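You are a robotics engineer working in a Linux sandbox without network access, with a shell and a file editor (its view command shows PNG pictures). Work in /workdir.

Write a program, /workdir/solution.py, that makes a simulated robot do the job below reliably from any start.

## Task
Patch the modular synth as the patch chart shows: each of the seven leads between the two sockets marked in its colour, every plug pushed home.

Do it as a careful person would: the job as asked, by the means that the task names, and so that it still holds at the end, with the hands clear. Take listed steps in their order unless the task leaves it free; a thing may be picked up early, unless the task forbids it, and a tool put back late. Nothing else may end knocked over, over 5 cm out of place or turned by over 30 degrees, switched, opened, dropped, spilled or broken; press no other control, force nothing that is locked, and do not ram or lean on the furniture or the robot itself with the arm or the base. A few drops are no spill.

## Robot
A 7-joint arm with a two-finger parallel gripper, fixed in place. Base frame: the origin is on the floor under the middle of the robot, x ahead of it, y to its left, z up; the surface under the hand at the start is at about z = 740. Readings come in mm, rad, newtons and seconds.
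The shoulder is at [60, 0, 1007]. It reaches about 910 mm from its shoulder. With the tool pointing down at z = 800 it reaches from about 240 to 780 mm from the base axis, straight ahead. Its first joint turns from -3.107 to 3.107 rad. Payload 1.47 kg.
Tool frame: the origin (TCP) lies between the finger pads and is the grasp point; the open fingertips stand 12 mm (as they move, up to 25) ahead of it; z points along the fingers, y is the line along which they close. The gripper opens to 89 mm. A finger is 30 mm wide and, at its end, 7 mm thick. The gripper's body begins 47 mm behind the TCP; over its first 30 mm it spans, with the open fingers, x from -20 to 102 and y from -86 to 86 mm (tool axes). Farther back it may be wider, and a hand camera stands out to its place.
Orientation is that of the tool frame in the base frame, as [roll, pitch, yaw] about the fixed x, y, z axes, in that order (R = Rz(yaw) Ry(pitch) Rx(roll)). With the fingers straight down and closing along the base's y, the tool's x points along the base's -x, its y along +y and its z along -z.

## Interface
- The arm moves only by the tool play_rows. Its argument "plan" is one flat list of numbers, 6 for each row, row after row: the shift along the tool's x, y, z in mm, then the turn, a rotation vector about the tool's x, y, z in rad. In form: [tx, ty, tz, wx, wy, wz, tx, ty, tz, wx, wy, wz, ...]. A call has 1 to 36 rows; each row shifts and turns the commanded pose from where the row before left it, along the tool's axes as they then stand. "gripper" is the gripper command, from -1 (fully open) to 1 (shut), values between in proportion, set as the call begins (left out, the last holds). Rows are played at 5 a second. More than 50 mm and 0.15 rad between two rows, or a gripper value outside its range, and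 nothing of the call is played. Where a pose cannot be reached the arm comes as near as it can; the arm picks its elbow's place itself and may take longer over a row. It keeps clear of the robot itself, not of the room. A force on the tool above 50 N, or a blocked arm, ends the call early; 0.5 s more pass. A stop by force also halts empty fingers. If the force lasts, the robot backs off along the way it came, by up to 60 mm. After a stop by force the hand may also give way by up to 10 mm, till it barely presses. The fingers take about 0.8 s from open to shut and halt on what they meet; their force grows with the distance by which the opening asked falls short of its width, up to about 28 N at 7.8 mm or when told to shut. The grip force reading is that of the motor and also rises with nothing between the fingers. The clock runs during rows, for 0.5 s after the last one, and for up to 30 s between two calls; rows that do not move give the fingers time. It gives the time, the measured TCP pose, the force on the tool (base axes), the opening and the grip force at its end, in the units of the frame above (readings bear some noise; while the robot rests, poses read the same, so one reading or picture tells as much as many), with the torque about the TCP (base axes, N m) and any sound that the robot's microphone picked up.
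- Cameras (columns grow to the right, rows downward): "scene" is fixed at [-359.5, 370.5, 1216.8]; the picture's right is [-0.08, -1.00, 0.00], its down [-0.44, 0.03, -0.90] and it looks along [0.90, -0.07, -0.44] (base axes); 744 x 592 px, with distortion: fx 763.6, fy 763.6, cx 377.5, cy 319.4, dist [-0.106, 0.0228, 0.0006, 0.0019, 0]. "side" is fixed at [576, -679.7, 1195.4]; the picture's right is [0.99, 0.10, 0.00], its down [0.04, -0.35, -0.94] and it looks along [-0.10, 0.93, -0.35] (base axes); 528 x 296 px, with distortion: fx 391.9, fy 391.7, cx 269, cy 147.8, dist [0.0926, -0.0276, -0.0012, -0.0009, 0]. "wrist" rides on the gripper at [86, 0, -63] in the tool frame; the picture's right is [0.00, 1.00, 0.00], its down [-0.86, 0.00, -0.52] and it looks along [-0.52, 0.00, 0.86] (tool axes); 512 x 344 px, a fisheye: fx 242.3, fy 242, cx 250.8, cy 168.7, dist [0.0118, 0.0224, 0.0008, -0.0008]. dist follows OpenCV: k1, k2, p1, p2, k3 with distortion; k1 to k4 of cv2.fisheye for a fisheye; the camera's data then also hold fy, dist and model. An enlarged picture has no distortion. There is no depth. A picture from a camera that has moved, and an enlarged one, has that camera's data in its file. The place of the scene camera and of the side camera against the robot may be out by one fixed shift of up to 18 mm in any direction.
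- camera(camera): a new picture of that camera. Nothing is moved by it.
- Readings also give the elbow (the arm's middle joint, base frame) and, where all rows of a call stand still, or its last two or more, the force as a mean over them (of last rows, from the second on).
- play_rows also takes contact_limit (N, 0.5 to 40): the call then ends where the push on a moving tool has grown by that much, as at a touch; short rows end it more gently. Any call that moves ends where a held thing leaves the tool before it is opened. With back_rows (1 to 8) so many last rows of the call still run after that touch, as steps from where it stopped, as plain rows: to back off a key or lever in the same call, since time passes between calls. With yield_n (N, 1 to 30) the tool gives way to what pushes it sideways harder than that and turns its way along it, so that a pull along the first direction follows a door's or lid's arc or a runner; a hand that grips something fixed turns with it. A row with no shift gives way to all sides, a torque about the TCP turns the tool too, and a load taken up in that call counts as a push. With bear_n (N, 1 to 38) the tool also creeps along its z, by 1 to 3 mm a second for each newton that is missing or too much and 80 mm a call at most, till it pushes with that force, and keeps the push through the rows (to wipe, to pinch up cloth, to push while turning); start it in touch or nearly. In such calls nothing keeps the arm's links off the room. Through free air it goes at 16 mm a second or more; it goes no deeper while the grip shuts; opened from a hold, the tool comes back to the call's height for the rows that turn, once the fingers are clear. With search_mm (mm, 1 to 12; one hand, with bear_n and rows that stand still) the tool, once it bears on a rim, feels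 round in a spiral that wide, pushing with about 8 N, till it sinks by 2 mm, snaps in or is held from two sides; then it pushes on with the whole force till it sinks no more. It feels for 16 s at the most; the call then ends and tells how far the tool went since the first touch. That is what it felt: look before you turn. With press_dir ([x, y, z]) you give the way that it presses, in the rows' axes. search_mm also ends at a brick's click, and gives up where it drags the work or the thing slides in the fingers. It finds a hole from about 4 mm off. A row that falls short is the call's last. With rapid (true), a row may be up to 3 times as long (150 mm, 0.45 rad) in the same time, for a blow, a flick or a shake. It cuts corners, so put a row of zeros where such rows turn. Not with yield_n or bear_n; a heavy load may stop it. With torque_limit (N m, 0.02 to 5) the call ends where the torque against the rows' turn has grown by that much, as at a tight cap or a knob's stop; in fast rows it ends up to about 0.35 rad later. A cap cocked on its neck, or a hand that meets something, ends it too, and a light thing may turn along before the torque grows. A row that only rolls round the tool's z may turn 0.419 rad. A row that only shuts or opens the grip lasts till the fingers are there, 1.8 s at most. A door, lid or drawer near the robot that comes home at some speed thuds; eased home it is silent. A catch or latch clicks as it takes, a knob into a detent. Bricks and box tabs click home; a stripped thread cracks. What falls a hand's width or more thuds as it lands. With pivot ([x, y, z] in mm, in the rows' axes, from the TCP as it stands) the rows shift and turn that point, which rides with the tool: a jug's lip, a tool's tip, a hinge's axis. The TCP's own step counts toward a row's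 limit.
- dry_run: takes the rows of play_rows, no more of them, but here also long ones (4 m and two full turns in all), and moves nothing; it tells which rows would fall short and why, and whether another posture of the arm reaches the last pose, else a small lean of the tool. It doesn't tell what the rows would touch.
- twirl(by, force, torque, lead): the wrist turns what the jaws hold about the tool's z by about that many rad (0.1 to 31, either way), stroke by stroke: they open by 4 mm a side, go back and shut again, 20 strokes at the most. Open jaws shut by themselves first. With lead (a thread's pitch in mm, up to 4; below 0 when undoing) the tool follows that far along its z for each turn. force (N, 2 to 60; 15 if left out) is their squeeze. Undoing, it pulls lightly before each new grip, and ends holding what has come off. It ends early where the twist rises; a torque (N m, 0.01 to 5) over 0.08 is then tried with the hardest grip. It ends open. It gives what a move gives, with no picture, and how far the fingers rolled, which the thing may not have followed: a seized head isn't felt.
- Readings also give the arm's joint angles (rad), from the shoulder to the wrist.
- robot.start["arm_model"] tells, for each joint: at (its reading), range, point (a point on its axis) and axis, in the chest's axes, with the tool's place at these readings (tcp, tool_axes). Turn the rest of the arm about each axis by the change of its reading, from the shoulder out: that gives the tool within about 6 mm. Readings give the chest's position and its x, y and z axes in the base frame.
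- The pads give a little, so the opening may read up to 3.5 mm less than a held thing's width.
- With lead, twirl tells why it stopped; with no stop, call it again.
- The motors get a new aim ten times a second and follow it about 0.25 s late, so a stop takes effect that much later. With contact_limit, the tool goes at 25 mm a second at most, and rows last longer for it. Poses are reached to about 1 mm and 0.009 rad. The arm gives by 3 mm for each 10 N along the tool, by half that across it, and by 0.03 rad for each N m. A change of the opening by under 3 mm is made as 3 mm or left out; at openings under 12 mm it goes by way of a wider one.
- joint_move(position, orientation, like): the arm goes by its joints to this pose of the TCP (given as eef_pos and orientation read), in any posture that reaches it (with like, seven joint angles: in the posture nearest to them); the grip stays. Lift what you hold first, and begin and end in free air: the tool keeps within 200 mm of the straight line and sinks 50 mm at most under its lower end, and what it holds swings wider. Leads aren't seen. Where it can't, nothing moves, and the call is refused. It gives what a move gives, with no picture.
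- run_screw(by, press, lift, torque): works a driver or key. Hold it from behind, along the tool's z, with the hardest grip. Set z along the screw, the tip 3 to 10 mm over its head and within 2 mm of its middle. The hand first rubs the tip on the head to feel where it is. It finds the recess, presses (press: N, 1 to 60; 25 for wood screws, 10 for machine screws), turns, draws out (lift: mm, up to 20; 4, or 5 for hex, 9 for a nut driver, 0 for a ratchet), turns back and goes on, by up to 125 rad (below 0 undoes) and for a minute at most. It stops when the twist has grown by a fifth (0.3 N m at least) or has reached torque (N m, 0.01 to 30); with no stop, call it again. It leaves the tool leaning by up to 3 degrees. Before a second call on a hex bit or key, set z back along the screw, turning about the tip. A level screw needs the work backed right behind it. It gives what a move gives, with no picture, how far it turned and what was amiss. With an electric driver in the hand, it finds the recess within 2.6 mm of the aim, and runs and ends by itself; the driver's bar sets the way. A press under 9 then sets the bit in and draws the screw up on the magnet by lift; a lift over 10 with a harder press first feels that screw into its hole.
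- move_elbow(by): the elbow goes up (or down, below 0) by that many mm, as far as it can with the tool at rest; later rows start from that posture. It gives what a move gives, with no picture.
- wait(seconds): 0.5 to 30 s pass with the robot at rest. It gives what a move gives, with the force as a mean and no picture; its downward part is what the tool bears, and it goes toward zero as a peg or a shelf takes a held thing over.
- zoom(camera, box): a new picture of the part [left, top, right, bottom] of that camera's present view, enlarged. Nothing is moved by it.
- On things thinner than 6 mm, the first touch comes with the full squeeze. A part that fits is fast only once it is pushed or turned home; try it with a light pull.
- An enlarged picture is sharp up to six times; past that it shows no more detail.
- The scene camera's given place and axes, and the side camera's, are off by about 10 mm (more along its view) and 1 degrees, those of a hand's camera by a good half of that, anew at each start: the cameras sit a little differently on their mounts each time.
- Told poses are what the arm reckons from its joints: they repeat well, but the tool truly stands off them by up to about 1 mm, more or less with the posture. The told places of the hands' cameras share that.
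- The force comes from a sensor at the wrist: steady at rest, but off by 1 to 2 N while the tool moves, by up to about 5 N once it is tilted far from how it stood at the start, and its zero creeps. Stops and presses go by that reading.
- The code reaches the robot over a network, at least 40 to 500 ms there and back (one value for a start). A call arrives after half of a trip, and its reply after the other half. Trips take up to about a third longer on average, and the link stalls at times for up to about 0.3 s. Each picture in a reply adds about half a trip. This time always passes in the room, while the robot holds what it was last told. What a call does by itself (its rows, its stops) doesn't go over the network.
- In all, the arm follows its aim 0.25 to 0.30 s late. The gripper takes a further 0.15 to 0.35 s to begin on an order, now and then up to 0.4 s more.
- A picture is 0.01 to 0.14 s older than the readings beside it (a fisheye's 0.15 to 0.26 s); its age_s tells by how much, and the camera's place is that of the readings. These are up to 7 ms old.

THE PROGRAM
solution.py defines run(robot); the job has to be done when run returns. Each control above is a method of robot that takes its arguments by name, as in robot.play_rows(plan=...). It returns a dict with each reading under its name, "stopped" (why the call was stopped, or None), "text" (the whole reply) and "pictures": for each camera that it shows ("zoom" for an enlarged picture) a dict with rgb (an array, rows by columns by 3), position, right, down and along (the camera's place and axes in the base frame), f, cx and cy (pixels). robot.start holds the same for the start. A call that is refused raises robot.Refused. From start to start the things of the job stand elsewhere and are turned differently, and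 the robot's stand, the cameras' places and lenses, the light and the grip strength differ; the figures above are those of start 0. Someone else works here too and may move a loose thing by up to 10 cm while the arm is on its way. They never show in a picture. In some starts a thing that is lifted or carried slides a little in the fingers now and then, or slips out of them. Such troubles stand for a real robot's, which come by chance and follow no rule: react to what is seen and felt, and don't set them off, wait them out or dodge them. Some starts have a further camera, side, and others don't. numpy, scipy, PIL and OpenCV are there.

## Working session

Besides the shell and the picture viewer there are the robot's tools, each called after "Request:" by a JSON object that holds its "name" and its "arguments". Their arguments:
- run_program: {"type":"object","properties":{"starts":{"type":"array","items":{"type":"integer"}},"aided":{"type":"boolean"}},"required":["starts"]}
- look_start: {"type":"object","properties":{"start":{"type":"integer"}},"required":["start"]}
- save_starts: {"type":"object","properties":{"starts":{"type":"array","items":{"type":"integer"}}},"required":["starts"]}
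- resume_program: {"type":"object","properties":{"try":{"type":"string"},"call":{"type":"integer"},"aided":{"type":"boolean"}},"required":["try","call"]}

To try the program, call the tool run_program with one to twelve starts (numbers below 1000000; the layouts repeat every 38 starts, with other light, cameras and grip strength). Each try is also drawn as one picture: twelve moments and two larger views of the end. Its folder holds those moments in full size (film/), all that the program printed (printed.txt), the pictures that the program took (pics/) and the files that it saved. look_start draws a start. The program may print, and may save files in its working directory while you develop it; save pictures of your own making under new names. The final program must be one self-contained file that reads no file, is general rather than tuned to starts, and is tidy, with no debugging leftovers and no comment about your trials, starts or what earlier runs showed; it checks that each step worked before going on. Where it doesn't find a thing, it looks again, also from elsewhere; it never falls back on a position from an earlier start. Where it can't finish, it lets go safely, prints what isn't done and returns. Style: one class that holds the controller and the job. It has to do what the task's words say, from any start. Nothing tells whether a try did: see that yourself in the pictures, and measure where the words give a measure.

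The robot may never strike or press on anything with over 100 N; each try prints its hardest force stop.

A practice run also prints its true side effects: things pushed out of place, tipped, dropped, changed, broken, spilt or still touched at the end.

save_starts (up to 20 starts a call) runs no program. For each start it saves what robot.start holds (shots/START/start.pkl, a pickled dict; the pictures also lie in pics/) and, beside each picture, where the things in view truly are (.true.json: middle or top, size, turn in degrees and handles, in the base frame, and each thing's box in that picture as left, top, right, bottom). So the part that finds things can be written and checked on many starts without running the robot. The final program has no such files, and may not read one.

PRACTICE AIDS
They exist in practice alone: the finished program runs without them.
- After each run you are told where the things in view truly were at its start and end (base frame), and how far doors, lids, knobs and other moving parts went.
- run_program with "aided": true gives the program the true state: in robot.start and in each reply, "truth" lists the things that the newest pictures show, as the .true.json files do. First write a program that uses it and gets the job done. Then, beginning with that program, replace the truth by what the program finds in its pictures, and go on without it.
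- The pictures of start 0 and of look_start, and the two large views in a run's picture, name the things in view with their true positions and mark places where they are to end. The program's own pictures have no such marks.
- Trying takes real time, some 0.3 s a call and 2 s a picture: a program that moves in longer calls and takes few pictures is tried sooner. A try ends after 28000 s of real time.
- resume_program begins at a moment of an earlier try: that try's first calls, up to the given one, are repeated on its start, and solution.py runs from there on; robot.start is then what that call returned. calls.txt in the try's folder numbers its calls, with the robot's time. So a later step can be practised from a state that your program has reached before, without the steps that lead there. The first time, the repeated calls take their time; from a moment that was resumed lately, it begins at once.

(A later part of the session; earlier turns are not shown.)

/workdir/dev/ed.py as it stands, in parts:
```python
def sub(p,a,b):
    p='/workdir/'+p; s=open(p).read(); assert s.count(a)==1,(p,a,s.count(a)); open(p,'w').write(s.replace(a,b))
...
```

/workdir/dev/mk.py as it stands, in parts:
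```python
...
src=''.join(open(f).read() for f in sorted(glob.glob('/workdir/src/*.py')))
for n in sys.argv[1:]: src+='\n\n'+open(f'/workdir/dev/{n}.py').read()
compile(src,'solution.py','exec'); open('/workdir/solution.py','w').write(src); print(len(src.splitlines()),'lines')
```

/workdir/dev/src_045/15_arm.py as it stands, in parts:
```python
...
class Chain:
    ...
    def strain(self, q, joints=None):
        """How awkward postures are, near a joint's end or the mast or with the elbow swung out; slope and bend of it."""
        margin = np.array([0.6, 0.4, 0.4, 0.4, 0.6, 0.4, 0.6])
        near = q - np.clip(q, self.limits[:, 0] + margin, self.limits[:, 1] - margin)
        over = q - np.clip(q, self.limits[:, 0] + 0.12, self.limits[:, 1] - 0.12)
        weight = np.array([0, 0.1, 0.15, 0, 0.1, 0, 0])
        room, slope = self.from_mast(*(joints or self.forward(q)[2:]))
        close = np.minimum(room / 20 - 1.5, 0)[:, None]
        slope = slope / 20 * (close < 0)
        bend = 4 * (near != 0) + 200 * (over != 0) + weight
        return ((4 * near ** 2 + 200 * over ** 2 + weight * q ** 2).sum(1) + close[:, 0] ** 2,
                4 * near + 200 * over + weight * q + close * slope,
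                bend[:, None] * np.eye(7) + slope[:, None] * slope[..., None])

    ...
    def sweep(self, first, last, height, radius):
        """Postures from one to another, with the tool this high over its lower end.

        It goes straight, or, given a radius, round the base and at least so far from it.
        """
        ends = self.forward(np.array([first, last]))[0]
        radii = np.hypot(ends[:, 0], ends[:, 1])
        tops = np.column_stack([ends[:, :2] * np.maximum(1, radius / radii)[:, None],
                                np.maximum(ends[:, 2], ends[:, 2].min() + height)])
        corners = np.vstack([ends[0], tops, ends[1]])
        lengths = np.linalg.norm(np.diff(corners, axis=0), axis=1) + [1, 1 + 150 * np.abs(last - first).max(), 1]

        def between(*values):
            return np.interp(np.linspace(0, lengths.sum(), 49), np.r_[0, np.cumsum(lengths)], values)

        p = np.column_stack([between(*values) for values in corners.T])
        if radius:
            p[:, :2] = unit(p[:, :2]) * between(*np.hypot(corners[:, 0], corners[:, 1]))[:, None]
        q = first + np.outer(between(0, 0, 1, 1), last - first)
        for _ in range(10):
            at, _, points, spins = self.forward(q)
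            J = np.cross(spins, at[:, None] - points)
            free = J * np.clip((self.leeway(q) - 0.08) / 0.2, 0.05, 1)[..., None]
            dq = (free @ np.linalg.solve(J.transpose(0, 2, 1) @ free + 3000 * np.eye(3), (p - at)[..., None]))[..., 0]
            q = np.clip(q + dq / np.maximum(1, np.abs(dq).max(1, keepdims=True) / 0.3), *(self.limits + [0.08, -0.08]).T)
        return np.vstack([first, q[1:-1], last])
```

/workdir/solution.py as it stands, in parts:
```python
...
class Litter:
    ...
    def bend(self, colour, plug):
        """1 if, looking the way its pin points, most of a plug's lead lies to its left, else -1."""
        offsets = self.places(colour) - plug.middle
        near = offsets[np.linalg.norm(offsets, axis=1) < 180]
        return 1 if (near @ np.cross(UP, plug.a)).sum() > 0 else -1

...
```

```bash
cd /workdir && cat > /tmp/e.py <<'EOF'
import sys
sys.path.insert(0,'/workdir/dev')
from ed import *
A='src/15_arm.py'
sub(A,'"""How awkward postures are, near a joint\'s end or the mast or with the elbow swung out; slope and bend of it."""',
'"""How awkward postures are (near a joint\'s end or the mast, elbow swung out), and its slope and bend."""')
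sub(A,'''            q = np.clip(q + dq / np.maximum(1, np.abs(dq).max(1, keepdims=True) / 0.3), *(self.limits + [0.08, -0.08]).T)''',
'''            q = q + dq / np.maximum(1, np.abs(dq).max(1, keepdims=True) / 0.3)
            q = np.clip(q, self.limits[:, 0] + 0.08, self.limits[:, 1] - 0.08)''')
EOF
python3 /tmp/e.py && python3 dev/mk.py && awk 'length>120{print FILENAME": "FNR": "$0}' solution.py; python3 -m pyflakes solution.py 2>&1 | head; cat src/20_synth.py src/25_chart.py; sed -n 1,115p src/30_plugs.py; sed -n 205,275p src/30_plugs.py
```

```text
2139 lines
python3.13: No module named pyflakes


# ---------------------------------------------------------------- finding the synth

def shade(view):
    """+1 where the picture is light grey, -1 where it is black, 0 where it is coloured."""
    rgb = cv2.GaussianBlur(view.rgb.astype(np.float32), (0, 0), 0.8) + 4
    light = rgb.mean(-1)
    level = np.percentile(light, 90)
    pale = np.clip((rgb.min(-1) / rgb.max(-1) - 0.5) / 0.2, 0, 1)
    return (np.clip((light / level - 0.45) / 0.3, 0, 1) * pale
            - np.clip((0.5 - light / level) / 0.2, 0, 1)).astype(np.float32)


def stripes(u, v, v_range):
    """The modules' pattern of light (+1) and black (-1), 0 off the panel."""
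    column = np.floor(u / PITCH + 5)
    inside = (column >= 0) & (column < 10) & (v > v_range[0]) & (v < v_range[1])
    return np.where(np.isin(column, LIGHT_COLUMNS), 0.8, -1.2) * inside


def stripe_scores(view, cell, xs, ys, yaws):
    """How well the panel's stripes fit the view, by yaw and place in the plane of the panel."""
    values, valid = view.sample(plane_grid(upright(0, 0, TABLE + PANEL_HEIGHT, 0), xs, ys), shade(view))
    seen = values * valid
    seen -= cv2.GaussianBlur(seen, (0, 0), 50 / cell)
    dx, dy = np.meshgrid(*[np.arange(-int(205 / cell), int(205 / cell) + 1) * cell] * 2)
    scores = []
    for c, s in zip(np.cos(yaws), np.sin(yaws)):
        pattern = stripes(c * dx + s * dy, c * dy - s * dx, PANEL_V).astype(np.float32)
        scores.append(cv2.filter2D(seen, -1, pattern / np.abs(pattern).sum(), borderType=cv2.BORDER_CONSTANT))
    return np.array(scores)


def synth_candidates(views, count=3):
    """Likely frames of the synth within reach and facing the robot, best first."""
    cell, yaws = 5.0, np.radians(np.arange(-180, 180, 3))
    xs, ys = np.arange(-300, 1000, cell), np.arange(-1000, 1000, cell)
    total = 0
    for view in views:
        scores = stripe_scores(view, cell, xs, ys, yaws)
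        total = total + 0.3 * scores + ndimage.maximum_filter(scores, (3, 7, 7))
    x, y = np.meshgrid(xs, ys)
    facing = np.cos(yaws)[:, None, None] * y - np.sin(yaws)[:, None, None] * x
    total[(facing < 200) | (np.hypot(x, y) > 820)] = -9
    found = []
    for _ in range(count):
        k, row, column = np.unravel_index(total.argmax(), total.shape)
        found.append(upright(xs[column], ys[row], TABLE + PANEL_HEIGHT, yaws[k]))
        total[:, np.hypot(x - xs[column], y - ys[row]) < 80] = -9
    return found


def synth_near(view, guess, reach):
    """The frame within reach of a guess at which the stripes fit this view best, and the fit."""
    cell = 2.0
    yaws = np.arctan2(guess.R[1, 0], guess.R[0, 0]) + np.radians(np.arange(-6, 6.1, 0.75)) * reach / 30
    span = np.arange(-210 - reach, 211 + reach, cell)
    scores = stripe_scores(view, cell, guess.p[0] + span, guess.p[1] + span, yaws)
    scores[:, np.hypot(*np.meshgrid(span, span)) > reach] = -9
    k, row, column = np.unravel_index(scores.argmax(), scores.shape)
    return upright(guess.p[0] + span[column], guess.p[1] + span[row], guess.p[2], yaws[k]), scores.max()


def socket_middle(view, grey, place, radius):
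    """The middle of the bare socket near a place, about which it looks the same after half a turn."""
    cell = 0.25
    span = np.arange(-21, 22) * cell
    window = np.hypot(*np.meshgrid(span, span)) < radius
    for _ in range(6):
        patch, valid = view.sample(plane_grid(place, span, span), grey)
        patch = cv2.GaussianBlur(patch, (0, 0), 1.2)
        dv, du = np.gradient(patch + patch[::-1, ::-1], cell)
        odd = (patch - patch[::-1, ::-1])[window]
        step = np.linalg.lstsq(np.column_stack([du[window], dv[window]]), -odd, rcond=None)[0]
        place = Frame(place.out(np.r_[np.clip(step, -0.4, 0.4), 0]), place.R)
    if valid.all() and odd.std() < 0.45 * patch[window].std() and np.abs(step).max() < 0.05:
        return place.p
    return None


def find_sockets(view, synth, reach, sockets=SOCKETS, radius=5.2):
    """Pixels of the bare sockets that are seen, all shifted alike by up to reach from where expected."""
    cell, slack = 0.5, 1.0 + 0.12 * reach
    span = np.arange(-reach - 6, reach + 6.01, cell)
    r = np.hypot(*np.meshgrid(*[np.arange(-8, 9) * cell] * 2))
    hole, nut = r < 1.6, (r > 2.4) & (r < 3.6)
    kernel = (nut / nut.sum() - hole / hole.sum()).astype(np.float32)
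    grey = np.sqrt(view.rgb.astype(np.float32).mean(-1))
    responses = {}
    for socket in sockets:
        patch, valid = view.sample(plane_grid(Frame(synth.out(socket_place(socket)), synth.R), span, span), grey)
        responses[socket] = np.clip(cv2.filter2D(patch, -1, kernel), 0, None) * valid
    u, v = np.meshgrid(span, span)
    votes = sum(cv2.GaussianBlur(np.minimum(response, 2), (0, 0), 0.6 * slack / cell)
                for response in responses.values())
    best = (votes * (np.hypot(u, v) <= reach)).argmax()
    nearby = np.hypot(u - u.flat[best], v - v.flat[best]) <= slack
    found = {}
    for socket, response in responses.items():
        k = (response * nearby).argmax()
        if response.flat[k] * nearby.flat[k] > 0.7:
            guess = Frame(synth.out(socket_place(socket) + [u.flat[k], v.flat[k], 0]), synth.R)
            middle = socket_middle(view, grey, guess, radius)
            if middle is not None:
                found[socket] = view.project(middle)
    return found


def plainly_bare(view, synth, patch):
    """The sockets of a patch that are seen right in their places, with nothing of their lead's colour over them."""
    found, bare = find_sockets(view, synth, 3), set()
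    for colour, sockets in patch.items():
        for socket in set(sockets) & set(found):
            place = synth.out(socket_place(socket))
            barrel = view.sample(place + np.linspace(4, BARREL_LENGTH, 6)[None, :, None] * UP, view.likes[colour])[0]
            if np.linalg.norm(view.at_height(found[socket], place[2]) - place) < 2 and (
                    colour == "white" or barrel.mean() < 0.3):
                bare.add(socket)
    return bare


def laid_over(places, seen, guess):
    """The upright frame near a guess that puts places where they were seen, and its misfit."""
    def frame_of(x):
        return upright(*(guess.p + [x[0], x[1], 0]), bearing_of(guess.R[:, 0]) + x[2] / 100)

    x = optimize.least_squares(lambda x: np.r_[(frame_of(x).out(places) - seen).ravel(), 0.1 * x[2]],
                               np.zeros(3), loss="soft_l1", f_scale=0.5).x
    return frame_of(x), np.median(np.linalg.norm(frame_of(x).out(places) - seen, axis=1))


def find_edge(view, synth):
    """A frame on the table's front edge, with its y axis pointing inward."""
    rgb = view.rgb.astype(np.float32)
    warmth, vs = np.clip(rgb[..., 0] - rgb[..., 2], 0, None), np.arange(-400, -129, 3.0)
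    step = np.repeat([-1.0, 1.0], 10)
    found = []
    for yaw in bearing_of(synth.R[:, 0]) + np.radians(np.arange(-16, 16.1, 1)):
        frame = upright(*synth.p[:2], TABLE, yaw)
        values, valid = view.sample(plane_grid(frame, np.arange(-220, 221, 10.0), vs), warmth)
        rise = ndimage.correlate1d(values, step, axis=0) * ndimage.minimum_filter1d(valid, len(step), axis=0)
        found.append((rise.mean(1).max(), frame.shifted(frame.R[:, 1] * vs[rise.mean(1).argmax()])))
    return max(found, key=lambda pair: pair[0])[1]


def mounted(view, mount):
    """The view with its camera's told place corrected by the error of its mount."""
    told = view.frame
    return replace(view, frame=Frame(told.out(mount[:3]), told.R @ turn(mount[3:])))


def unmounted(view, mount):
    R = view.frame.R @ turn(-mount[3:])
    return replace(view, frame=Frame(view.frame.p - R @ mount[:3], R))


def fit_synth(sightings, synth):
    """Synth frame, error of the camera's mount and misfit (mm) from (view, socket pixels) pairs."""
    start = np.r_[synth.p[:2], TABLE + PANEL_HEIGHT, bearing_of(synth.R[:, 0])]
    synth_spread = np.array([30, 30, 1.0, 0.1])
    mount_spread = np.array([5, 5, 5, 0.008, 0.008, 0.008])
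    posture_spread = np.array([0.4, 0.4, 0.4, 0.001, 0.001, 0.001])
    data = [(view, np.array([socket_place(s) for s in found]), np.array(list(found.values())))
            for view, found in sightings]

    def misfits(x):
        frame = upright(*(start + x[:4] * synth_spread))
        parts = []
        for k, (view, places, pixels) in enumerate(data):
            seen = mounted(view, x[4:10] * mount_spread + x[10 + 6 * k:16 + 6 * k] * posture_spread)
            points = frame.out(places)
            scale = seen.frame.into(points)[:, 2:] / seen.focal
            parts.append(((seen.project(points) - pixels) * scale).ravel())
        return np.concatenate(parts)

    x = optimize.least_squares(lambda x: np.r_[softened(misfits(x) / 0.08), x],
                               np.zeros(10 + 6 * len(data)), max_nfev=60).x
    return upright(*(start + x[:4] * synth_spread)), x[4:10] * mount_spread, np.median(np.abs(misfits(x)))


# ---------------------------------------------------------------- reading the chart

def chart_frame(synth, u, v, yaw, height=CHART_HEIGHT, lean=CHART_LEAN):
    right = turn(UP * yaw) @ synth.R[:, 0]
    return Frame(synth.out([u, v, height - PANEL_HEIGHT]),
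                 axes(np.cross(right, UP) * np.cos(lean) + UP * np.sin(lean), right))


def find_chart(view, synth):
    """The frame of the chart behind the synth, and how well its drawing fits (up to 1)."""
    grey = cv2.GaussianBlur(np.log(view.rgb.astype(np.float32).mean(-1) + 20), (0, 0), 1.2)
    cell = 4.0
    us, vs, wide = np.arange(-184, 185, cell), np.arange(-48, 97, cell), np.arange(-520, 521, cell)
    drawing = np.minimum(stripes(*np.meshgrid(us, vs), PANEL_V), 0).astype(np.float32)
    best = -1, None
    for yaw in np.radians(np.arange(-36, 37, 4)):
        for v in np.arange(150, 360, 12):
            frame = chart_frame(synth, 0, v, yaw)
            strip = view.sample(plane_grid(frame, wide * CHART_SCALE, vs * CHART_SCALE), grey)[0]
            fits = cv2.matchTemplate(strip, drawing, cv2.TM_CCOEFF_NORMED)[0]
            along = (wide[fits.argmax()] - us[0]) * CHART_SCALE
            if fits.max() > best[0]:
                best = fits.max(), (along * np.cos(yaw), v + along * np.sin(yaw), yaw, CHART_HEIGHT, CHART_LEAN)

    def misfit(x):
        frame = chart_frame(synth, *(best[1] + x * [8, 8, 0.04, 5, 0.03]))
        seen = view.sample(plane_grid(frame, us * CHART_SCALE, vs * CHART_SCALE), grey)[0]
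        return 0.002 * (x[3:] ** 2).sum() - np.corrcoef(seen.ravel(), drawing.ravel())[0, 1]

    fit = optimize.minimize(misfit, np.zeros(5), method="Nelder-Mead",
                            options={"initial_simplex": np.vstack([np.zeros(5), np.eye(5)]), "xatol": 0.03})
    return chart_frame(synth, *(best[1] + fit.x * [8, 8, 0.04, 5, 0.03])), -fit.fun


def patch_colour(view, frame, place, half):
    span = np.linspace(-half, half, 7)
    values, valid = view.sample(plane_grid(Frame(frame.out(place), frame.R), span, span))
    return np.median(values.reshape(-1, 3), 0) if valid.all() else np.full(3, np.nan)


def light_grey(view, frame, scale=1.0):
    """The colour of the light modules, on the synth or on its drawing."""
    places = [socket_place((0, column)) + [side, 0, 0] for column in LIGHT_COLUMNS for side in (-12, 12)]
    return np.nanmedian([patch_colour(view, frame, place * scale, 2) for place in places], 0)


def read_chart(view, chart):
    """The sockets marked in each colour."""
    grey = light_grey(view, chart, CHART_SCALE)
    marked = {}
    for socket in SOCKETS:
        colour = patch_colour(view, chart, socket_place(socket) * CHART_SCALE, 2) / grey
        name = max(COLOURS, key=lambda name: unit(COLOURS[name]) @ unit(colour))
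        if colour.max() > 0.7 * max(COLOURS[name]):
            marked.setdefault(name, []).append(socket)
    return marked


# ---------------------------------------------------------------- seeing plugs

@dataclass
class Plug:
    """The middle of a barrel's front shoulder, and the way its pin points."""
    p: np.ndarray
    a: np.ndarray

    def behind(self, length):
        return self.p - np.multiply.outer(length, self.a)

    @property
    def middle(self):
        return self.behind(BARREL_LENGTH / 2)

    @property
    def tip(self):
        return self.behind(-PIN_LENGTH)

    @property
    def back(self):
        return self.behind(PLUG_BACK)

    @property
    def bottom(self):
        """The height of its lowest point, on the barrel or at the pin's tip."""
        barrel = self.behind([CHAMFER, BARREL_LENGTH])[:, 2].min() - BARREL_RADIUS * np.hypot(*self.a[:2])
        return min(barrel, self.behind(PIN_RADIUS - PIN_LENGTH)[2] - PIN_RADIUS)

    @property
    def on_table(self):
        """Whether it rests on the table, level or tipped a little by its cord."""
        return bool(abs(self.bottom - TABLE) < 3 and -0.3 < self.a[2] < 0.17)

    def out_of(self, frame):
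        return Plug(frame.out(self.p), frame.R @ self.a)

    def into(self, frame):
        return Plug(frame.into(self.p), self.a @ frame.R)


def tint(rgb):
    """Shares of red and blue in a colour, and, counting less, its brightness."""
    rgb = np.asarray(rgb, np.float32)
    total = rgb.sum(-1)
    return np.stack([rgb[..., 0] / total, rgb[..., 2] / total, 0.09 * np.log(total)], -1)


def likenesses(view, grey):
    """For each lead and pixel, 1 if it has the lead's colour, and 0 if another explains it better."""
    seen = tint((cv2.GaussianBlur(view.rgb.astype(np.float32), (0, 0), 0.7) + 2) / grey) - tint(WOOD)
    square = np.einsum("ijk,ijk->ij", seen, seen)
    shares, distances = [], []
    for way in tint([*COLOURS.values(), CHEEK, BLACK]) - tint(WOOD):
        shares.append(seen @ way / (way @ way))
        nearest = np.clip(shares[-1], 0.55, 1.25)
        distances.append(np.sqrt(np.abs(square + (way @ way) * nearest * (nearest - 2 * shares[-1]))))
    likes = {}
    for k, colour in enumerate(COLOURS):
        margin = np.min(distances[:k] + distances[k + 1:], 0) - distances[k]
        likes[colour] = np.clip(2.5 * shares[k] - 0.7, 0, 1) * np.clip(0.6 + margin / 0.03, 0, 1)
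    return likes


def plug_scores(view, colour, places, ways):
    """How much the view looks like a plug (up to 1) with its shoulder at each place."""
    side = unit(np.cross(ways, places - view.frame.p))
    score = 1.0
    for coloured, weight, along, across in (
            (True, 0.7, (2, 7, 12, 17, 22), (-3.5,)), (True, 0.7, (2, 7, 12, 17, 22), (3.5,)),
            (True, 0.6, (27, 31, 35, 40), (0,)), (False, 0.8, (2, 9, 16, 23), (-8, 8)),
            (False, 0.6, (33, 40), (-5, 5)), (False, 0.8, (-3.5, -8), (-3.2, 3.2))):
        s, w = (ticks.reshape(-1, 1) for ticks in np.meshgrid(along, across))
        values, valid = view.sample(places[:, None] - s * ways[:, None] + w * side[:, None], view.likes[colour])
        score = score * (1 - weight * np.where(valid, 1 - values if coloured else values, 0.5).mean(1))
    return score


def thick_spots(view, colour, count):
    """Pixels at which the colour lies as thick as on a barrel."""
    like = view.likes[colour]
    middle = view.rays(np.array(like.shape[::-1]) / 2)
    scale = view.focal[0] * max(-middle[2], 0.3) / (view.frame.p[2] - TABLE)
    spots = cv2.GaussianBlur(like, (0, 0), 3.5 * scale) - 0.8 * cv2.GaussianBlur(like, (0, 0), 10 * scale)
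    rows, columns = np.nonzero((spots == ndimage.maximum_filter(spots, int(14 * scale) | 1)) & (spots > 0.22))
    return np.column_stack([columns, rows])[np.argsort(-spots[rows, columns])[:count]]


def way_of(bearing, pitch):
    return np.stack([np.cos(bearing) * np.cos(pitch), np.sin(bearing) * np.cos(pitch), np.sin(pitch)], -1)


def guess_plugs(views, colour, heights, pitches, count=10):
    """Plugs seen in the first view, as (score in all views, plug), best first.

    Their barrels' middles are sought at these heights, and their pins at these pitches.
    """
    grid = np.stack(np.meshgrid(heights, np.radians(np.arange(0, 360, 15)), pitches, [-5, 0, 5], [0]), -1)
    spread = np.array([3.0 * (len(heights) > 1), 0.12, 0.15 * (len(pitches) > 1), 2.5, 1.5])
    random, eye, found = np.random.default_rng(0), views[0].frame.p, []
    for ray in views[0].rays(thick_spots(views[0], colour, count)):
        trials = grid.reshape(-1, 5)
        for shrink in (1, 0.7, 0.4, 0.25, 0):
            height, bearing, pitch, ahead, aside = trials.T
            ways = way_of(bearing, pitch)
            places = (eye + np.outer((height - eye[2]) / min(ray[2], -0.1), ray)
                      + (BARREL_LENGTH / 2 + ahead[:, None]) * ways
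                      + aside[:, None] * way_of(bearing + np.pi / 2, 0 * pitch))
            scores = np.prod([plug_scores(view, colour, places, ways) for view in views], 0)
            best = np.argsort(-scores)[:5]
            trials = np.repeat(trials[best], 60, 0) + random.normal(size=(300, 5)) * spread * shrink
        found.append((scores[best[0]] ** (1 / len(views)), Plug(places[best[0]], ways[best[0]])))
    kept = []

    `spreads` tell how well its place along its axis, its place across it and its pitch were known.
    """
    side = unit(np.cross(plug.a, view.frame.p - plug.p))
    near = np.cross(side, plug.a)
    shifts, asides = np.arange(-8, 8.01, 0.08), np.arange(-1.5, 1.51, 0.15)
    image = cv2.GaussianBlur(np.sqrt(view.rgb.astype(np.float32) + 4), (0, 0), 1.3)
    stations, profiles, places = np.array([CHAMFER, BARREL_LENGTH, PLUG_BACK]), [], []
    for along, radius, arc in zip(stations, np.interp(stations, *PROFILE), (0.9, 0.9, 1.5)):
        angles = np.linspace(-arc, arc, 17)[:, None]
        spokes = np.cos(angles) * near + np.sin(angles) * side
        middles = plug.behind(along) + shifts[:, None, None] * near + asides[:, None] * side
        inner, outer = (view.sample(middles.reshape(-1, 1, 3) + (radius + step) * spokes, image)[0]
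                        for step in (-0.15, 0.15))
        contrast = np.linalg.norm(outer - inner, axis=-1).reshape(len(shifts), len(asides), -1)
        strength = np.log1p(contrast / 0.2).mean(-1)
        profiles.append(strength.max(1) - np.median(strength))
        places.append(middles[np.arange(len(shifts)), strength.argmax(1)])
    front, back = np.indices((len(shifts),) * 2)
    rear = np.round(front + (back - front) * (stations[1] - stations[0]) / (stations[2] - stations[0])).astype(int)
    pitch = (shifts[back] - shifts[front]) / PLUG_BACK
    rear_profile = ndimage.maximum_filter1d(profiles[1], 3)
    plain = np.cbrt(np.maximum(0.03, [profiles[0][front], rear_profile[rear], profiles[2][back]]).prod(0))
    best = (plain / (1 + (pitch / 0.3) ** 2 + (shifts[rear] / 7) ** 2)).argmax()
    picks = front.flat[best], rear.flat[best], back.flat[best]
    seen = [view.project(places[k][pick - 1 + profiles[k][max(pick - 1, 0):pick + 2].argmax()])
            for k, pick in enumerate(picks)]
    scale = np.linalg.norm(plug.p - view.frame.p) / view.focal[0]

    def plug_of(x):
        a = unit(plug.a + x[2] * spreads[2] * near + x[4] * 0.02 * side)
        shift = x[0] * spreads[0] * plug.a + x[1] * spreads[1] * near + x[3] * 0.3 * side
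        return Plug(plug.behind(17) + shift + 17 * a, a)

    x = optimize.least_squares(lambda x: np.r_[
        ((view.project(plug_of(x).behind(stations)) - seen) * scale / [0.3, 0.08]).ravel(), x], np.zeros(5)).x
    return plug_of(x), plain.flat[best]


def resting(known):
    """The prior of a plug that rests on the table, pitched about as known but hardly with its pin up."""
    return lambda plug: [(plug.bottom - TABLE) / 0.4, (plug.a[2] - min(known.a[2], 0)) / 0.1, max(plug.a[2], 0) / 0.02]


def near_to(known, eye, depth_spread, angle_spread):
    """The prior of a plug whose distance from the eye and whose direction are about known."""
    return lambda plug: np.r_[(plug.behind(20) - known.behind(20)) @ unit(known.p - eye) / depth_spread,
                              (plug.a - known.a) / angle_spread]


def cord_points(views, colour):
    """Points of a lead's cord on which three views agree, and the way that it runs at each."""
    thin = [cv2.morphologyEx(view.likes[colour], cv2.MORPH_TOPHAT, np.ones((25, 25))) for view in views]
    pixels = np.argwhere(cv2.erode(thin[0], np.ones((3, 3))) > 0.5)[:, ::-1]
    if len(pixels) < 20:
        return np.zeros((0, 3)), np.zeros((0, 3))
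    rays, eye = views[0].rays(pixels[::len(pixels) // 700 + 1]), views[0].frame.p
    heights = TABLE + np.arange(2, 190, 1.5)
    lines = eye + rays[:, None] * ((heights - eye[2]) / np.minimum(rays[:, 2:], -0.1))[..., None]
    agreement = np.prod([np.multiply(*view.sample(lines, cv2.GaussianBlur(image, (0, 0), 1.5)))
                         for view, image in zip(views[1:], thin[1:])], 0)
    points = lines[np.arange(len(lines)), agreement.argmax(1)][agreement.max(1) > 0.35]
    middles, ways = [], []
    for point in points[::3]:
        near = points[np.linalg.norm(points - point, axis=1) < 12]
        if len(near) >= 8:
            _, spreads, directions = np.linalg.svd(near - near.mean(0))
            if spreads[0] > 2.5 * spreads[1]:
                middles.append(near.mean(0))
                ways.append(directions[0])
    return np.reshape(middles, (-1, 3)), np.reshape(ways, (-1, 3))
```

Request:
{"name": "run_program", "arguments": {"starts": [60]}}

```text
start 60: the program ran to its end; ended at 1076 s after 789 calls; force stops 0; side effects: none; picture: runs/046_start60/film.png
truly, at the start (base frame, mm): red patch lead middle [235.0, 549.0, 742.0]; red patch plug middle [275.0, 458.0, 745.0], turned -141.0 degrees; red patch plug middle [310.0, 484.0, 745.0], turned -141.0 degrees; yellow patch lead middle [570.0, 1.0, 744.0]; yellow patch plug middle [485.0, 53.0, 745.0], turned -134.0 degrees; yellow patch plug middle [517.0, 83.0, 745.0], turned -136.0 degrees; purple patch lead middle [790.0, 80.0, 742.0]; purple patch plug middle [731.0, 161.0, 745.0], turned -154.0 degrees; purple patch plug middle [771.0, 178.0, 745.0], turned -153.0 degrees; blue patch lead middle [216.0, 271.0, 742.0]; blue patch plug middle [304.0, 224.0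, 745.0], turned -103.0 degrees; blue patch plug middle [316.0, 267.0, 745.0], turned -103.0 degrees; green patch lead middle [333.0, 614.0, 742.0]; green patch plug middle [343.0, 514.0, 745.0], turned -158.0 degrees; green patch plug middle [385.0, 528.0, 745.0], turned -158.0 degrees; orange patch lead middle [669.0, -29.0, 742.0]
truly, at the end (base frame, mm): red patch lead middle [459.0, 390.0, 889.0]; red patch plug middle [420.0, 383.0, 803.0], turned -158.0 degrees; red patch plug middle [445.0, 359.0, 803.0], turned -125.0 degrees; yellow patch lead middle [458.0, 355.0, 891.0]; yellow patch plug middle [496.0, 311.0, 803.0], turned 87.0 degrees; yellow patch plug middle [393.0, 355.0, 803.0], turned 19.0 degrees; purple patch lead middle [473.0, 365.0, 884.0]; purple patch plug middle [521.0, 287.0, 803.0], turned 79.0 degrees; purple patch plug middle [394.0, 407.0, 803.0], turned 12.0 degrees; blue patch lead middle [472.0, 316.0, 891.0]; blue patch plug middle [418.0, 331.0, 803.0], turned -155.0 degrees; blue patch plug middle [495.0, 259.0, 803.0], turned -104.0 degrees; green patch lead middle [540.0, 283.0, 889.0]; green patch plug middle [469.0, 283.0, 803.0], turned -162.0 degrees; green patch plug middle [572.0, 239.0, 803.0], turned -108.0 degrees; orange patch lead middle [550.0, 260.0, 882.0]
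All seven leads are patched.
```

Request:
{"name": "run_program", "arguments": {"starts": [28,29,30,31,32,33,34,35,36,37]}}

```text
start 28: the program ran to its end; ended at 1481 s after 888 calls; force stops 0; side effects: none; picture: runs/047_start28/film.png
truly, at the start (base frame, mm): red patch lead middle [574.0, -149.0, 742.0]; red patch plug middle [484.0, -191.0, 745.0], turned 131.0 degrees; red patch plug middle [511.0, -225.0, 745.0], turned 130.0 degrees; yellow patch lead middle [42.0, -470.0, 742.0]; yellow patch plug middle [102.0, -390.0, 745.0], turned 133.0 degrees; yellow patch plug middle [131.0, -424.0, 745.0], turned 134.0 degrees; purple patch lead middle [116.0, -708.0, 742.0]; purple patch plug middle [163.0, -620.0, 745.0], turned 141.0 degrees; purple patch plug middle [196.0, -649.0, 745.0], turned 142.0 degrees; blue patch lead middle [373.0, -20.0, 742.0]; blue patch plug middle [309.0, -96.0, 745.0], turned 155.0 degrees; blue patch plug middle [348.0, -116.0, 745.0], turned 155.0 degrees; green patch lead middle [675.0, -231.0, 742.0]; green patch plug middle [598.0, -295.0, 745.0], turned 146.0 degrees; green patch plug middle [633.0, -322.0, 745.0], turned 146.0 degrees; orange patch lead middle [48.0, -577.0, 742.0]
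truly, at the end (base frame, mm): red patch lead middle [447.0, -323.0, 887.0]; red patch plug middle [426.0, -297.0, 803.0], turned 120.0 degrees; red patch plug middle [401.0, -322.0, 803.0], turned 159.0 degrees; yellow patch lead middle [398.0, -338.0, 889.0]; yellow patch plug middle [352.0, -372.0, 803.0], turned -12.0 degrees; yellow patch plug middle [398.0, -269.0, 803.0], turned -70.0 degrees; purple patch lead middle [409.0, -351.0, 882.0]; purple patch plug middle [328.0, -397.0, 803.0], turned -12.0 degrees; purple patch plug middle [450.0, -272.0, 803.0], turned -57.0 degrees; blue patch lead middle [360.0, -350.0, 889.0]; blue patch plug middle [373.0, -294.0, 803.0], turned 124.0 degrees; blue patch plug middle [300.0, -369.0, 803.0], turned 164.0 degrees; green patch lead middle [336.0, -414.0, 882.0]; green patch plug middle [324.0, -344.0, 803.0], turned 115.0 degrees; green patch plug middle [279.0, -447.0, 803.0], turned 157.0 degrees; orange patch lead middle [294.0, -429.0, 886.0]
All seven leads are patched.

start 29: the program ran to its end; ended at 1128 s after 797 calls; force stops 0; side effects: none; picture: runs/047_start29/film.png
truly, at the start (base frame, mm): red patch lead middle [315.0, 531.0, 742.0]; red patch plug middle [362.0, 444.0, 745.0], turned -136.0 degrees; red patch plug middle [395.0, 473.0, 745.0], turned -136.0 degrees; yellow patch lead middle [535.0, -11.0, 742.0]; yellow patch plug middle [475.0, 68.0, 745.0], turned -153.0 degrees; yellow patch plug middle [515.0, 86.0, 745.0], turned -153.0 degrees; purple patch lead middle [795.0, 48.0, 742.0]; purple patch plug middle [748.0, 137.0, 745.0], turned -162.0 degrees; purple patch plug middle [791.0, 148.0, 745.0], turned -162.0 degrees; blue patch lead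 middle [272.0, 300.0, 742.0]; blue patch plug middle [333.0, 222.0, 745.0], turned -127.0 degrees; blue patch plug middle [361.0, 256.0, 745.0], turned -127.0 degrees; green patch lead middle [385.0, 606.0, 742.0]; green patch plug middle [472.0, 556.0, 745.0], turned -104.0 degrees; green patch plug middle [485.0, 599.0, 745.0], turned -104.0 degrees; orange patch lead middle [736.0, -61.0, 742.0]
truly, at the end (base frame, mm): red patch lead middle [501.0, 396.0, 886.0]; red patch plug middle [465.0, 379.0, 803.0], turned -154.0 degrees; red patch plug middle [492.0, 356.0, 803.0], turned -132.0 degrees; yellow patch lead middle [520.0, 356.0, 878.0]; yellow patch plug middle [545.0, 310.0, 803.0], turned 51.0 degrees; yellow patch plug middle [440.0, 349.0, 803.0], turned 18.0 degrees; purple patch lead middle [524.0, 363.0, 881.0]; purple patch plug middle [571.0, 287.0, 803.0], turned 71.0 degrees; purple patch plug middle [439.0, 401.0, 803.0], turned 7.0 degrees; blue patch lead middle [524.0, 315.0, 890.0]; blue patch plug middle [466.0, 326.0, 803.0], turned -172.0 degrees; blue patch plug middle [546.0, 258.0, 803.0], turned -111.0 degrees; green patch lead middle [587.0, 281.0, 891.0]; green patch plug middle [519.0, 280.0, 803.0], turned -158.0 degrees; green patch plug middle [624.0, 241.0, 803.0], turned -89.0 degrees; orange patch lead middle [600.0, 249.0, 893.0]
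All seven leads are patched.

start 30: the program ran to its end; ended at 1098 s after 796 calls; force stops 0; side effects: none; picture: runs/047_start30/film.png
truly, at the start (base frame, mm): red patch lead middle [471.0, 195.0, 742.0]; red patch plug middle [482.0, 96.0, 745.0], turned -158.0 degrees; red patch plug middle [524.0, 111.0, 745.0], turned -158.0 degrees; yellow patch lead middle [403.0, -404.0, 742.0]; yellow patch plug middle [362.0, -313.0, 745.0], turned -169.0 degrees; yellow patch plug middle [405.0, -304.0, 745.0], turned -169.0 degrees; purple patch lead middle [557.0, -510.0, 742.0]; purple patch plug middle [533.0, -413.0, 745.0], turned -176.0 degrees; purple patch plug middle [577.0, -412.0, 745.0], turned -176.0 degrees; blue patch lead middle [351.0, 1.0, 747.0]; blue patch plug middle [362.0, -87.0, 745.0], turned 177.0 degrees; blue patch plug middle [406.0, -87.0, 745.0], turned 177.0 degrees; green patch lead middle [590.0, 216.0, 742.0]; green patch plug middle [586.0, 116.0, 745.0], turned -166.0 degrees; green patch plug middle [629.0, 125.0, 745.0], turned -166.0 degrees; orange patch lead middle [445.0, -518.0, 743.0]
truly, at the end (base frame, mm): red patch lead middle [545.0, -40.0, 884.0]; red patch plug middle [505.0, -17.0, 803.0], turned 160.0 degrees; red patch plug middle [507.0, -52.0, 803.0], turned -160.0 degrees; yellow patch lead middle [530.0, -59.0, 877.0]; yellow patch plug middle [512.0, -122.0, 803.0], turned 15.0 degrees; yellow patch plug middle [466.0, -20.0, 803.0], turned -3.0 degrees; purple patch lead middle [532.0, -71.0, 884.0]; purple patch plug middle [514.0, -157.0, 803.0], turned 3.0 degrees; purple patch plug middle [503.0, 17.0, 803.0], turned -29.0 degrees; blue patch lead middle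 [480.0, -109.0, 885.0]; blue patch plug middle [475.0, -160.0, 803.0], turned -152.0 degrees; blue patch plug middle [468.0, -55.0, 803.0], turned -100.0 degrees; green patch lead middle [516.0, -176.0, 893.0]; green patch plug middle [473.0, -125.0, 803.0], turned 138.0 degrees; green patch plug middle [519.0, -227.0, 803.0], turned -135.0 degrees; orange patch lead middle [523.0, -196.0, 875.0]
All seven leads are patched.

start 31: the program ran to its end; ended at 1204 s after 889 calls; force stops 0; side effects: none; picture: runs/047_start31/film.png
truly, at the start (base frame, mm): red patch lead middle [268.0, 586.0, 742.0]; red patch plug middle [319.0, 501.0, 745.0], turned -133.0 degrees; red patch plug middle [351.0, 531.0, 745.0], turned -134.0 degrees; yellow patch lead middle [558.0, 151.0, 743.0]; yellow patch plug middle [459.0, 166.0, 745.0], turned -101.0 degrees; yellow patch plug middle [475.0, 207.0, 745.0], turned 60.0 degrees; purple patch lead middle [744.0, 118.0, 742.0]; purple patch plug middle [675.0, 191.0, 745.0], turned -148.0 degrees; purple patch plug middle [713.0, 213.0, 745.0], turned -147.0 degrees; blue patch lead middle [217.0, 427.0, 742.0]; blue patch plug middle [280.0, 351.0, 745.0], turned -125.0 degrees; blue patch plug middle [307.0, 386.0, 745.0], turned -125.0 degrees; green patch lead middle [360.0, 728.0, 742.0]; green patch plug middle [382.0, 631.0, 745.0], turned -151.0 degrees; green patch plug middle [422.0, 650.0, 745.0], turned -151.0 degrees; orange patch lead middle [709.0, 48.0, 742.0]
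truly, at the end (base frame, mm): red patch lead middle [434.0, 449.0, 879.0]; red patch plug middle [402.0, 422.0, 803.0], turned -161.0 degrees; red patch plug middle [427.0, 397.0, 803.0], turned -115.0 degrees; yellow patch lead middle [417.0, 343.0, 832.0]; yellow patch plug middle [375.0, 393.0, 803.0], turned 22.0 degrees; yellow patch plug middle [478.0, 349.0, 803.0], turned -93.0 degrees; purple patch lead middle [438.0, 401.0, 843.0]; purple patch plug middle [503.0, 325.0, 803.0], turned 99.0 degrees; purple patch plug middle [376.0, 446.0, 803.0], turned 16.0 degrees; blue patch lead middle [438.0, 356.0, 843.0]; blue patch plug middle [400.0, 369.0, 803.0], turned -144.0 degrees; blue patch plug middle [476.0, 296.0, 803.0], turned 3.0 degrees; green patch lead middle [520.0, 316.0, 891.0]; green patch plug middle [451.0, 321.0, 803.0], turned -160.0 degrees; green patch plug middle [554.0, 276.0, 803.0], turned -104.0 degrees; orange patch lead middle [542.0, 297.0, 874.0]
blue lead: the fingers met something beside the blue plug
orange lead: there is no room at the orange plug
All seven leads are patched.

start 32: the program ran to its end; ended at 1277 s after 809 calls; force stops 0; side effects: none; picture: runs/047_start32/film.png
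truly, at the start (base frame, mm): red patch lead middle [343.0, 556.0, 742.0]; red patch plug middle [389.0, 469.0, 745.0], turned -136.0 degrees; red patch plug middle [423.0, 498.0, 745.0], turned -137.0 degrees; yellow patch lead middle [632.0, 137.0, 742.0]; yellow patch plug middle [533.0, 143.0, 745.0], turned -104.0 degrees; yellow patch plug middle [545.0, 186.0, 745.0], turned -103.0 degrees; purple patch lead middle [874.0, 79.0, 742.0]; purple patch plug middle [800.0, 146.0, 745.0], turned -142.0 degrees; purple patch plug middle [836.0, 172.0, 745.0], turned -141.0 degrees; blue patch lead middle [299.0, 313.0, 742.0]; blue patch plug middle [356.0, 232.0, 745.0], turned -129.0 degrees; blue patch plug middle [385.0, 265.0, 745.0], turned -129.0 degrees; green patch lead middle [363.0, 638.0, 742.0]; green patch plug middle [440.0, 575.0, 745.0], turned -113.0 degrees; green patch plug middle [459.0, 614.0, 745.0], turned -113.0 degrees; orange patch lead middle [796.0, -11.0, 742.0]
truly, at the end (base frame, mm): red patch lead middle [557.0, 445.0, 888.0]; red patch plug middle [522.0, 431.0, 803.0], turned -158.0 degrees; red patch plug middle [547.0, 406.0, 803.0], turned -136.0 degrees; yellow patch lead middle [574.0, 404.0, 879.0]; yellow patch plug middle [596.0, 356.0, 803.0], turned 65.0 degrees; yellow patch plug middle [495.0, 403.0, 803.0], turned 15.0 degrees; purple patch lead middle [578.0, 410.0, 883.0]; purple patch plug middle [621.0, 331.0, 803.0], turned 76.0 degrees; purple patch plug middle [498.0, 456.0, 803.0], turned 5.0 degrees; blue patch lead middle [574.0, 362.0, 890.0]; blue patch plug middle [519.0, 378.0, 803.0], turned -178.0 degrees; blue patch plug middle [593.0, 304.0, 803.0], turned -106.0 degrees; green patch lead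 middle [636.0, 321.0, 892.0]; green patch plug middle [568.0, 329.0, 803.0], turned -162.0 degrees; green patch plug middle [670.0, 282.0, 803.0], turned -115.0 degrees; orange patch lead middle [655.0, 304.0, 878.0]
All seven leads are patched.

start 33: the program ran to its end; ended at 1328 s after 811 calls; force stops 0; side effects: none; picture: runs/047_start33/film.png
truly, at the start (base frame, mm): red patch lead middle [221.0, 556.0, 742.0]; red patch plug middle [281.0, 477.0, 745.0], turned -127.0 degrees; red patch plug middle [309.0, 510.0, 745.0], turned -128.0 degrees; yellow patch lead middle [525.0, 79.0, 742.0]; yellow patch plug middle [433.0, 117.0, 745.0], turned -122.0 degrees; yellow patch plug middle [458.0, 153.0, 745.0], turned -121.0 degrees; purple patch lead middle [721.0, 60.0, 742.0]; purple patch plug middle [662.0, 140.0, 745.0], turned -154.0 degrees; purple patch plug middle [702.0, 158.0, 745.0], turned -153.0 degrees; blue patch lead middle [249.0, 341.0, 742.0]; blue patch plug middle [316.0, 268.0, 745.0], turned -123.0 degrees; blue patch plug middle [341.0, 305.0, 745.0], turned -124.0 degrees; green patch lead middle [274.0, 650.0, 742.0]; green patch plug middle [354.0, 591.0, 745.0], turned -111.0 degrees; green patch plug middle [372.0, 631.0, 745.0], turned -111.0 degrees; orange patch lead middle [655.0, 16.0, 742.0]
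truly, at the end (base frame, mm): red patch lead middle [405.0, 435.0, 887.0]; red patch plug middle [377.0, 414.0, 803.0], turned -153.0 degrees; red patch plug middle [403.0, 391.0, 803.0], turned -110.0 degrees; yellow patch lead middle [423.0, 397.0, 882.0]; yellow patch plug middle [455.0, 344.0, 803.0], turned 90.0 degrees; yellow patch plug middle [351.0, 385.0, 803.0], turned 23.0 degrees; purple patch lead middle [431.0, 392.0, 886.0]; purple patch plug middle [482.0, 321.0, 803.0], turned 87.0 degrees; purple patch plug middle [351.0, 437.0, 803.0], turned 16.0 degrees; blue patch lead middle [439.0, 360.0, 878.0]; blue patch plug middle [377.0, 361.0, 803.0], turned -141.0 degrees; blue patch plug middle [456.0, 292.0, 803.0], turned -75.0 degrees; green patch lead middle [501.0, 320.0, 886.0]; green patch plug middle [430.0, 315.0, 803.0], turned -159.0 degrees; green patch plug middle [534.0, 274.0, 803.0], turned -90.0 degrees; orange patch lead middle [517.0, 298.0, 874.0]
white lead: there is no room at the white plug
All seven leads are patched.

start 34: the program ran to its end; ended at 1181 s after 835 calls; force stops 0; side effects: none; picture: runs/047_start34/film.png
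truly, at the start (base frame, mm): red patch lead middle [279.0, 594.0, 744.0]; red patch plug middle [319.0, 501.0, 745.0], turned -143.0 degrees; red patch plug middle [353.0, 531.0, 746.0], turned -57.0 degrees; yellow patch lead middle [612.0, 128.0, 742.0]; yellow patch plug middle [512.0, 136.0, 745.0], turned -105.0 degrees; yellow patch plug middle [525.0, 178.0, 745.0], turned -124.0 degrees; purple patch lead middle [821.0, 145.0, 742.0]; purple patch plug middle [726.0, 176.0, 745.0], turned -118.0 degrees; purple patch plug middle [749.0, 214.0, 745.0], turned -117.0 degrees; blue patch lead middle [244.0, 394.0, 742.0]; blue patch plug middle [266.0, 297.0, 745.0], turned -154.0 degrees; blue patch plug middle [306.0, 316.0, 745.0], turned -153.0 degrees; green patch lead middle [341.0, 627.0, 744.0]; green patch plug middle [426.0, 576.0, 745.0], turned -110.0 degrees; green patch plug middle [441.0, 617.0, 745.0], turned -110.0 degrees; orange patch lead middle [757.0, 7.0, 742.0]
truly, at the end (base frame, mm): red patch lead middle [475.0, 446.0, 883.0]; red patch plug middle [443.0, 425.0, 803.0], turned -179.0 degrees; red patch plug middle [465.0, 398.0, 803.0], turned -120.0 degrees; yellow patch lead middle [455.0, 360.0, 889.0]; yellow patch plug middle [510.0, 344.0, 803.0], turned 40.0 degrees; yellow patch plug middle [413.0, 400.0, 803.0], turned 13.0 degrees; purple patch lead middle [492.0, 401.0, 884.0]; purple patch plug middle [532.0, 317.0, 803.0], turned 69.0 degrees; purple patch plug middle [421.0, 452.0, 803.0], turned 37.0 degrees; blue patch lead middle [488.0, 363.0, 883.0]; blue patch plug middle [435.0, 373.0, 803.0], turned 177.0 degrees; blue patch plug middle [502.0, 292.0, 803.0], turned -109.0 degrees; green patch lead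 middle [548.0, 309.0, 890.0]; green patch plug middle [480.0, 319.0, 803.0], turned -168.0 degrees; green patch plug middle [577.0, 263.0, 803.0], turned -118.0 degrees; orange patch lead middle [562.0, 287.0, 878.0]
All seven leads are patched.

start 35: the program ran to its end; ended at 2096 s after 1113 calls; force stops 0; side effects: none; picture: runs/047_start35/film.png
truly, at the start (base frame, mm): red patch lead middle [474.0, 339.0, 744.0]; red patch plug middle [435.0, 251.0, 745.0], turned 169.0 degrees; red patch plug middle [473.0, 238.0, 745.0], turned 180.0 degrees; yellow patch lead middle [264.0, -295.0, 742.0]; yellow patch plug middle [234.0, -200.0, 745.0], turned -173.0 degrees; yellow patch plug middle [278.0, -196.0, 745.0], turned -172.0 degrees; purple patch lead middle [499.0, -412.0, 742.0]; purple patch plug middle [466.0, -318.0, 745.0], turned -171.0 degrees; purple patch plug middle [510.0, -313.0, 745.0], turned -170.0 degrees; blue patch lead middle [301.0, 214.0, 742.0]; blue patch plug middle [319.0, 117.0, 745.0], turned -155.0 degrees; blue patch plug middle [360.0, 134.0, 745.0], turned -153.0 degrees; green patch lead middle [514.0, 363.0, 743.0]; green patch plug middle [545.0, 258.0, 745.0], turned 34.0 degrees; green patch plug middle [627.0, 352.0, 745.0], turned 75.0 degrees; orange patch lead middle [419.0, -406.0, 742.0]
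truly, at the end (base frame, mm): red patch lead middle [489.0, 60.0, 881.0]; red patch plug middle [456.0, 55.0, 803.0], turned 174.0 degrees; red patch plug middle [454.0, 90.0, 803.0], turned 121.0 degrees; yellow patch lead middle [481.0, 38.0, 872.0]; yellow patch plug middle [458.0, -15.0, 803.0], turned -26.0 degrees; yellow patch plug middle [416.0, 88.0, 803.0], turned -17.0 degrees; purple patch lead middle [484.0, 37.0, 879.0]; purple patch plug middle [460.0, -50.0, 803.0], turned -66.0 degrees; purple patch plug middle [453.0, 124.0, 803.0], turned -21.0 degrees; blue patch lead middle [446.0, 10.0, 889.0]; blue patch plug middle [417.0, 53.0, 803.0], turned -173.0 degrees; blue patch plug middle [420.0, -51.0, 803.0], turned -121.0 degrees; green patch lead middle [422.0, -83.0, 817.0]; green patch plug middle [462.0, -120.0, 803.0], turned 38.0 degrees; green patch plug middle [419.0, -17.0, 803.0], turned 1.0 degrees; orange patch lead middle [421.0, -76.0, 892.0]
orange lead: the orange plug did not go home
orange lead: there is no clear way
orange lead: there is no clear way
orange lead: there is no clear way
orange lead: there is no clear way
All seven leads are patched.

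start 36: the program ran to its end; ended at 1139 s after 802 calls; force stops 0; side effects: none; picture: runs/047_start36/film.png
truly, at the start (base frame, mm): red patch lead middle [444.0, 236.0, 742.0]; red patch plug middle [468.0, 140.0, 745.0], turned -150.0 degrees; red patch plug middle [507.0, 160.0, 745.0], turned -151.0 degrees; yellow patch lead middle [366.0, -383.0, 742.0]; yellow patch plug middle [324.0, -292.0, 745.0], turned -165.0 degrees; yellow patch plug middle [367.0, -283.0, 745.0], turned -164.0 degrees; purple patch lead middle [567.0, -478.0, 743.0]; purple patch plug middle [560.0, -378.0, 745.0], turned 177.0 degrees; purple patch plug middle [601.0, -384.0, 745.0], turned 171.0 degrees; blue patch lead middle [363.0, 169.0, 742.0]; blue patch plug middle [311.0, 85.0, 745.0], turned 160.0 degrees; blue patch plug middle [352.0, 70.0, 745.0], turned 157.0 degrees; green patch lead middle [599.0, 258.0, 742.0]; green patch plug middle [557.0, 167.0, 745.0], turned 171.0 degrees; green patch plug middle [600.0, 158.0, 745.0], turned 171.0 degrees; orange patch lead middle [506.0, -459.0, 742.0]
truly, at the end (base frame, mm): red patch lead middle [513.0, 0.0, 888.0]; red patch plug middle [479.0, 12.0, 803.0], turned 158.0 degrees; red patch plug middle [480.0, -24.0, 803.0], turned -171.0 degrees; yellow patch lead middle [496.0, -46.0, 882.0]; yellow patch plug middle [482.0, -94.0, 803.0], turned 12.0 degrees; yellow patch plug middle [440.0, 10.0, 803.0], turned -45.0 degrees; purple patch lead middle [504.0, -40.0, 884.0]; purple patch plug middle [483.0, -128.0, 803.0], turned 62.0 degrees; purple patch plug middle [478.0, 46.0, 803.0], turned -30.0 degrees; blue patch lead middle [477.0, -66.0, 881.0]; blue patch plug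 middle [441.0, -25.0, 803.0], turned -152.0 degrees; blue patch plug middle [444.0, -130.0, 803.0], turned -129.0 degrees; green patch lead middle [503.0, -136.0, 880.0]; green patch plug middle [443.0, -95.0, 803.0], turned 145.0 degrees; green patch plug middle [485.0, -199.0, 803.0], turned -158.0 degrees; orange patch lead middle [489.0, -167.0, 874.0]
white lead: there is no room at the white plug
All seven leads are patched.

start 37: the program ran to its end; ended at 1428 s after 899 calls; force stops 0; side effects: none; picture: runs/047_start37/film.png
truly, at the start (base frame, mm): red patch lead middle [337.0, 555.0, 742.0]; red patch plug middle [356.0, 457.0, 745.0], turned -153.0 degrees; red patch plug middle [396.0, 475.0, 745.0], turned -154.0 degrees; yellow patch lead middle [622.0, -4.0, 742.0]; yellow patch plug middle [571.0, 82.0, 745.0], turned -160.0 degrees; yellow patch plug middle [613.0, 96.0, 745.0], turned -159.0 degrees; purple patch lead middle [804.0, 44.0, 742.0]; purple patch plug middle [749.0, 127.0, 745.0], turned -157.0 degrees; purple patch plug middle [790.0, 143.0, 745.0], turned -156.0 degrees; blue patch lead middle [189.0, 304.0, 742.0]; blue patch plug middle [277.0, 258.0, 745.0], turned -100.0 degrees; blue patch plug middle [288.0, 300.0, 745.0], turned -106.0 degrees; green patch lead middle [464.0, 636.0, 742.0]; green patch plug middle [457.0, 537.0, 745.0], turned -168.0 degrees; green patch plug middle [501.0, 544.0, 745.0], turned -168.0 degrees; orange patch lead middle [741.0, -27.0, 742.0]
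truly, at the end (base frame, mm): red patch lead middle [496.0, 395.0, 888.0]; red patch plug middle [465.0, 379.0, 803.0], turned -158.0 degrees; red patch plug middle [490.0, 355.0, 803.0], turned -144.0 degrees; yellow patch lead middle [515.0, 353.0, 881.0]; yellow patch plug middle [539.0, 305.0, 803.0], turned 51.0 degrees; yellow patch plug middle [438.0, 352.0, 803.0], turned 15.0 degrees; purple patch lead middle [519.0, 358.0, 883.0]; purple patch plug middle [564.0, 281.0, 803.0], turned 77.0 degrees; purple patch plug middle [440.0, 404.0, 803.0], turned 7.0 degrees; blue patch lead middle [495.0, 332.0, 854.0]; blue patch plug middle [462.0, 327.0, 803.0], turned -171.0 degrees; blue patch plug middle [537.0, 253.0, 803.0], turned -103.0 degrees; green patch lead middle [582.0, 274.0, 889.0]; green patch plug middle [512.0, 278.0, 803.0], turned -160.0 degrees; green patch plug middle [614.0, 231.0, 803.0], turned -110.0 degrees; orange patch lead middle [600.0, 254.0, 876.0]
blue lead: the blue plug did not find its socket
All seven leads are patched.
```

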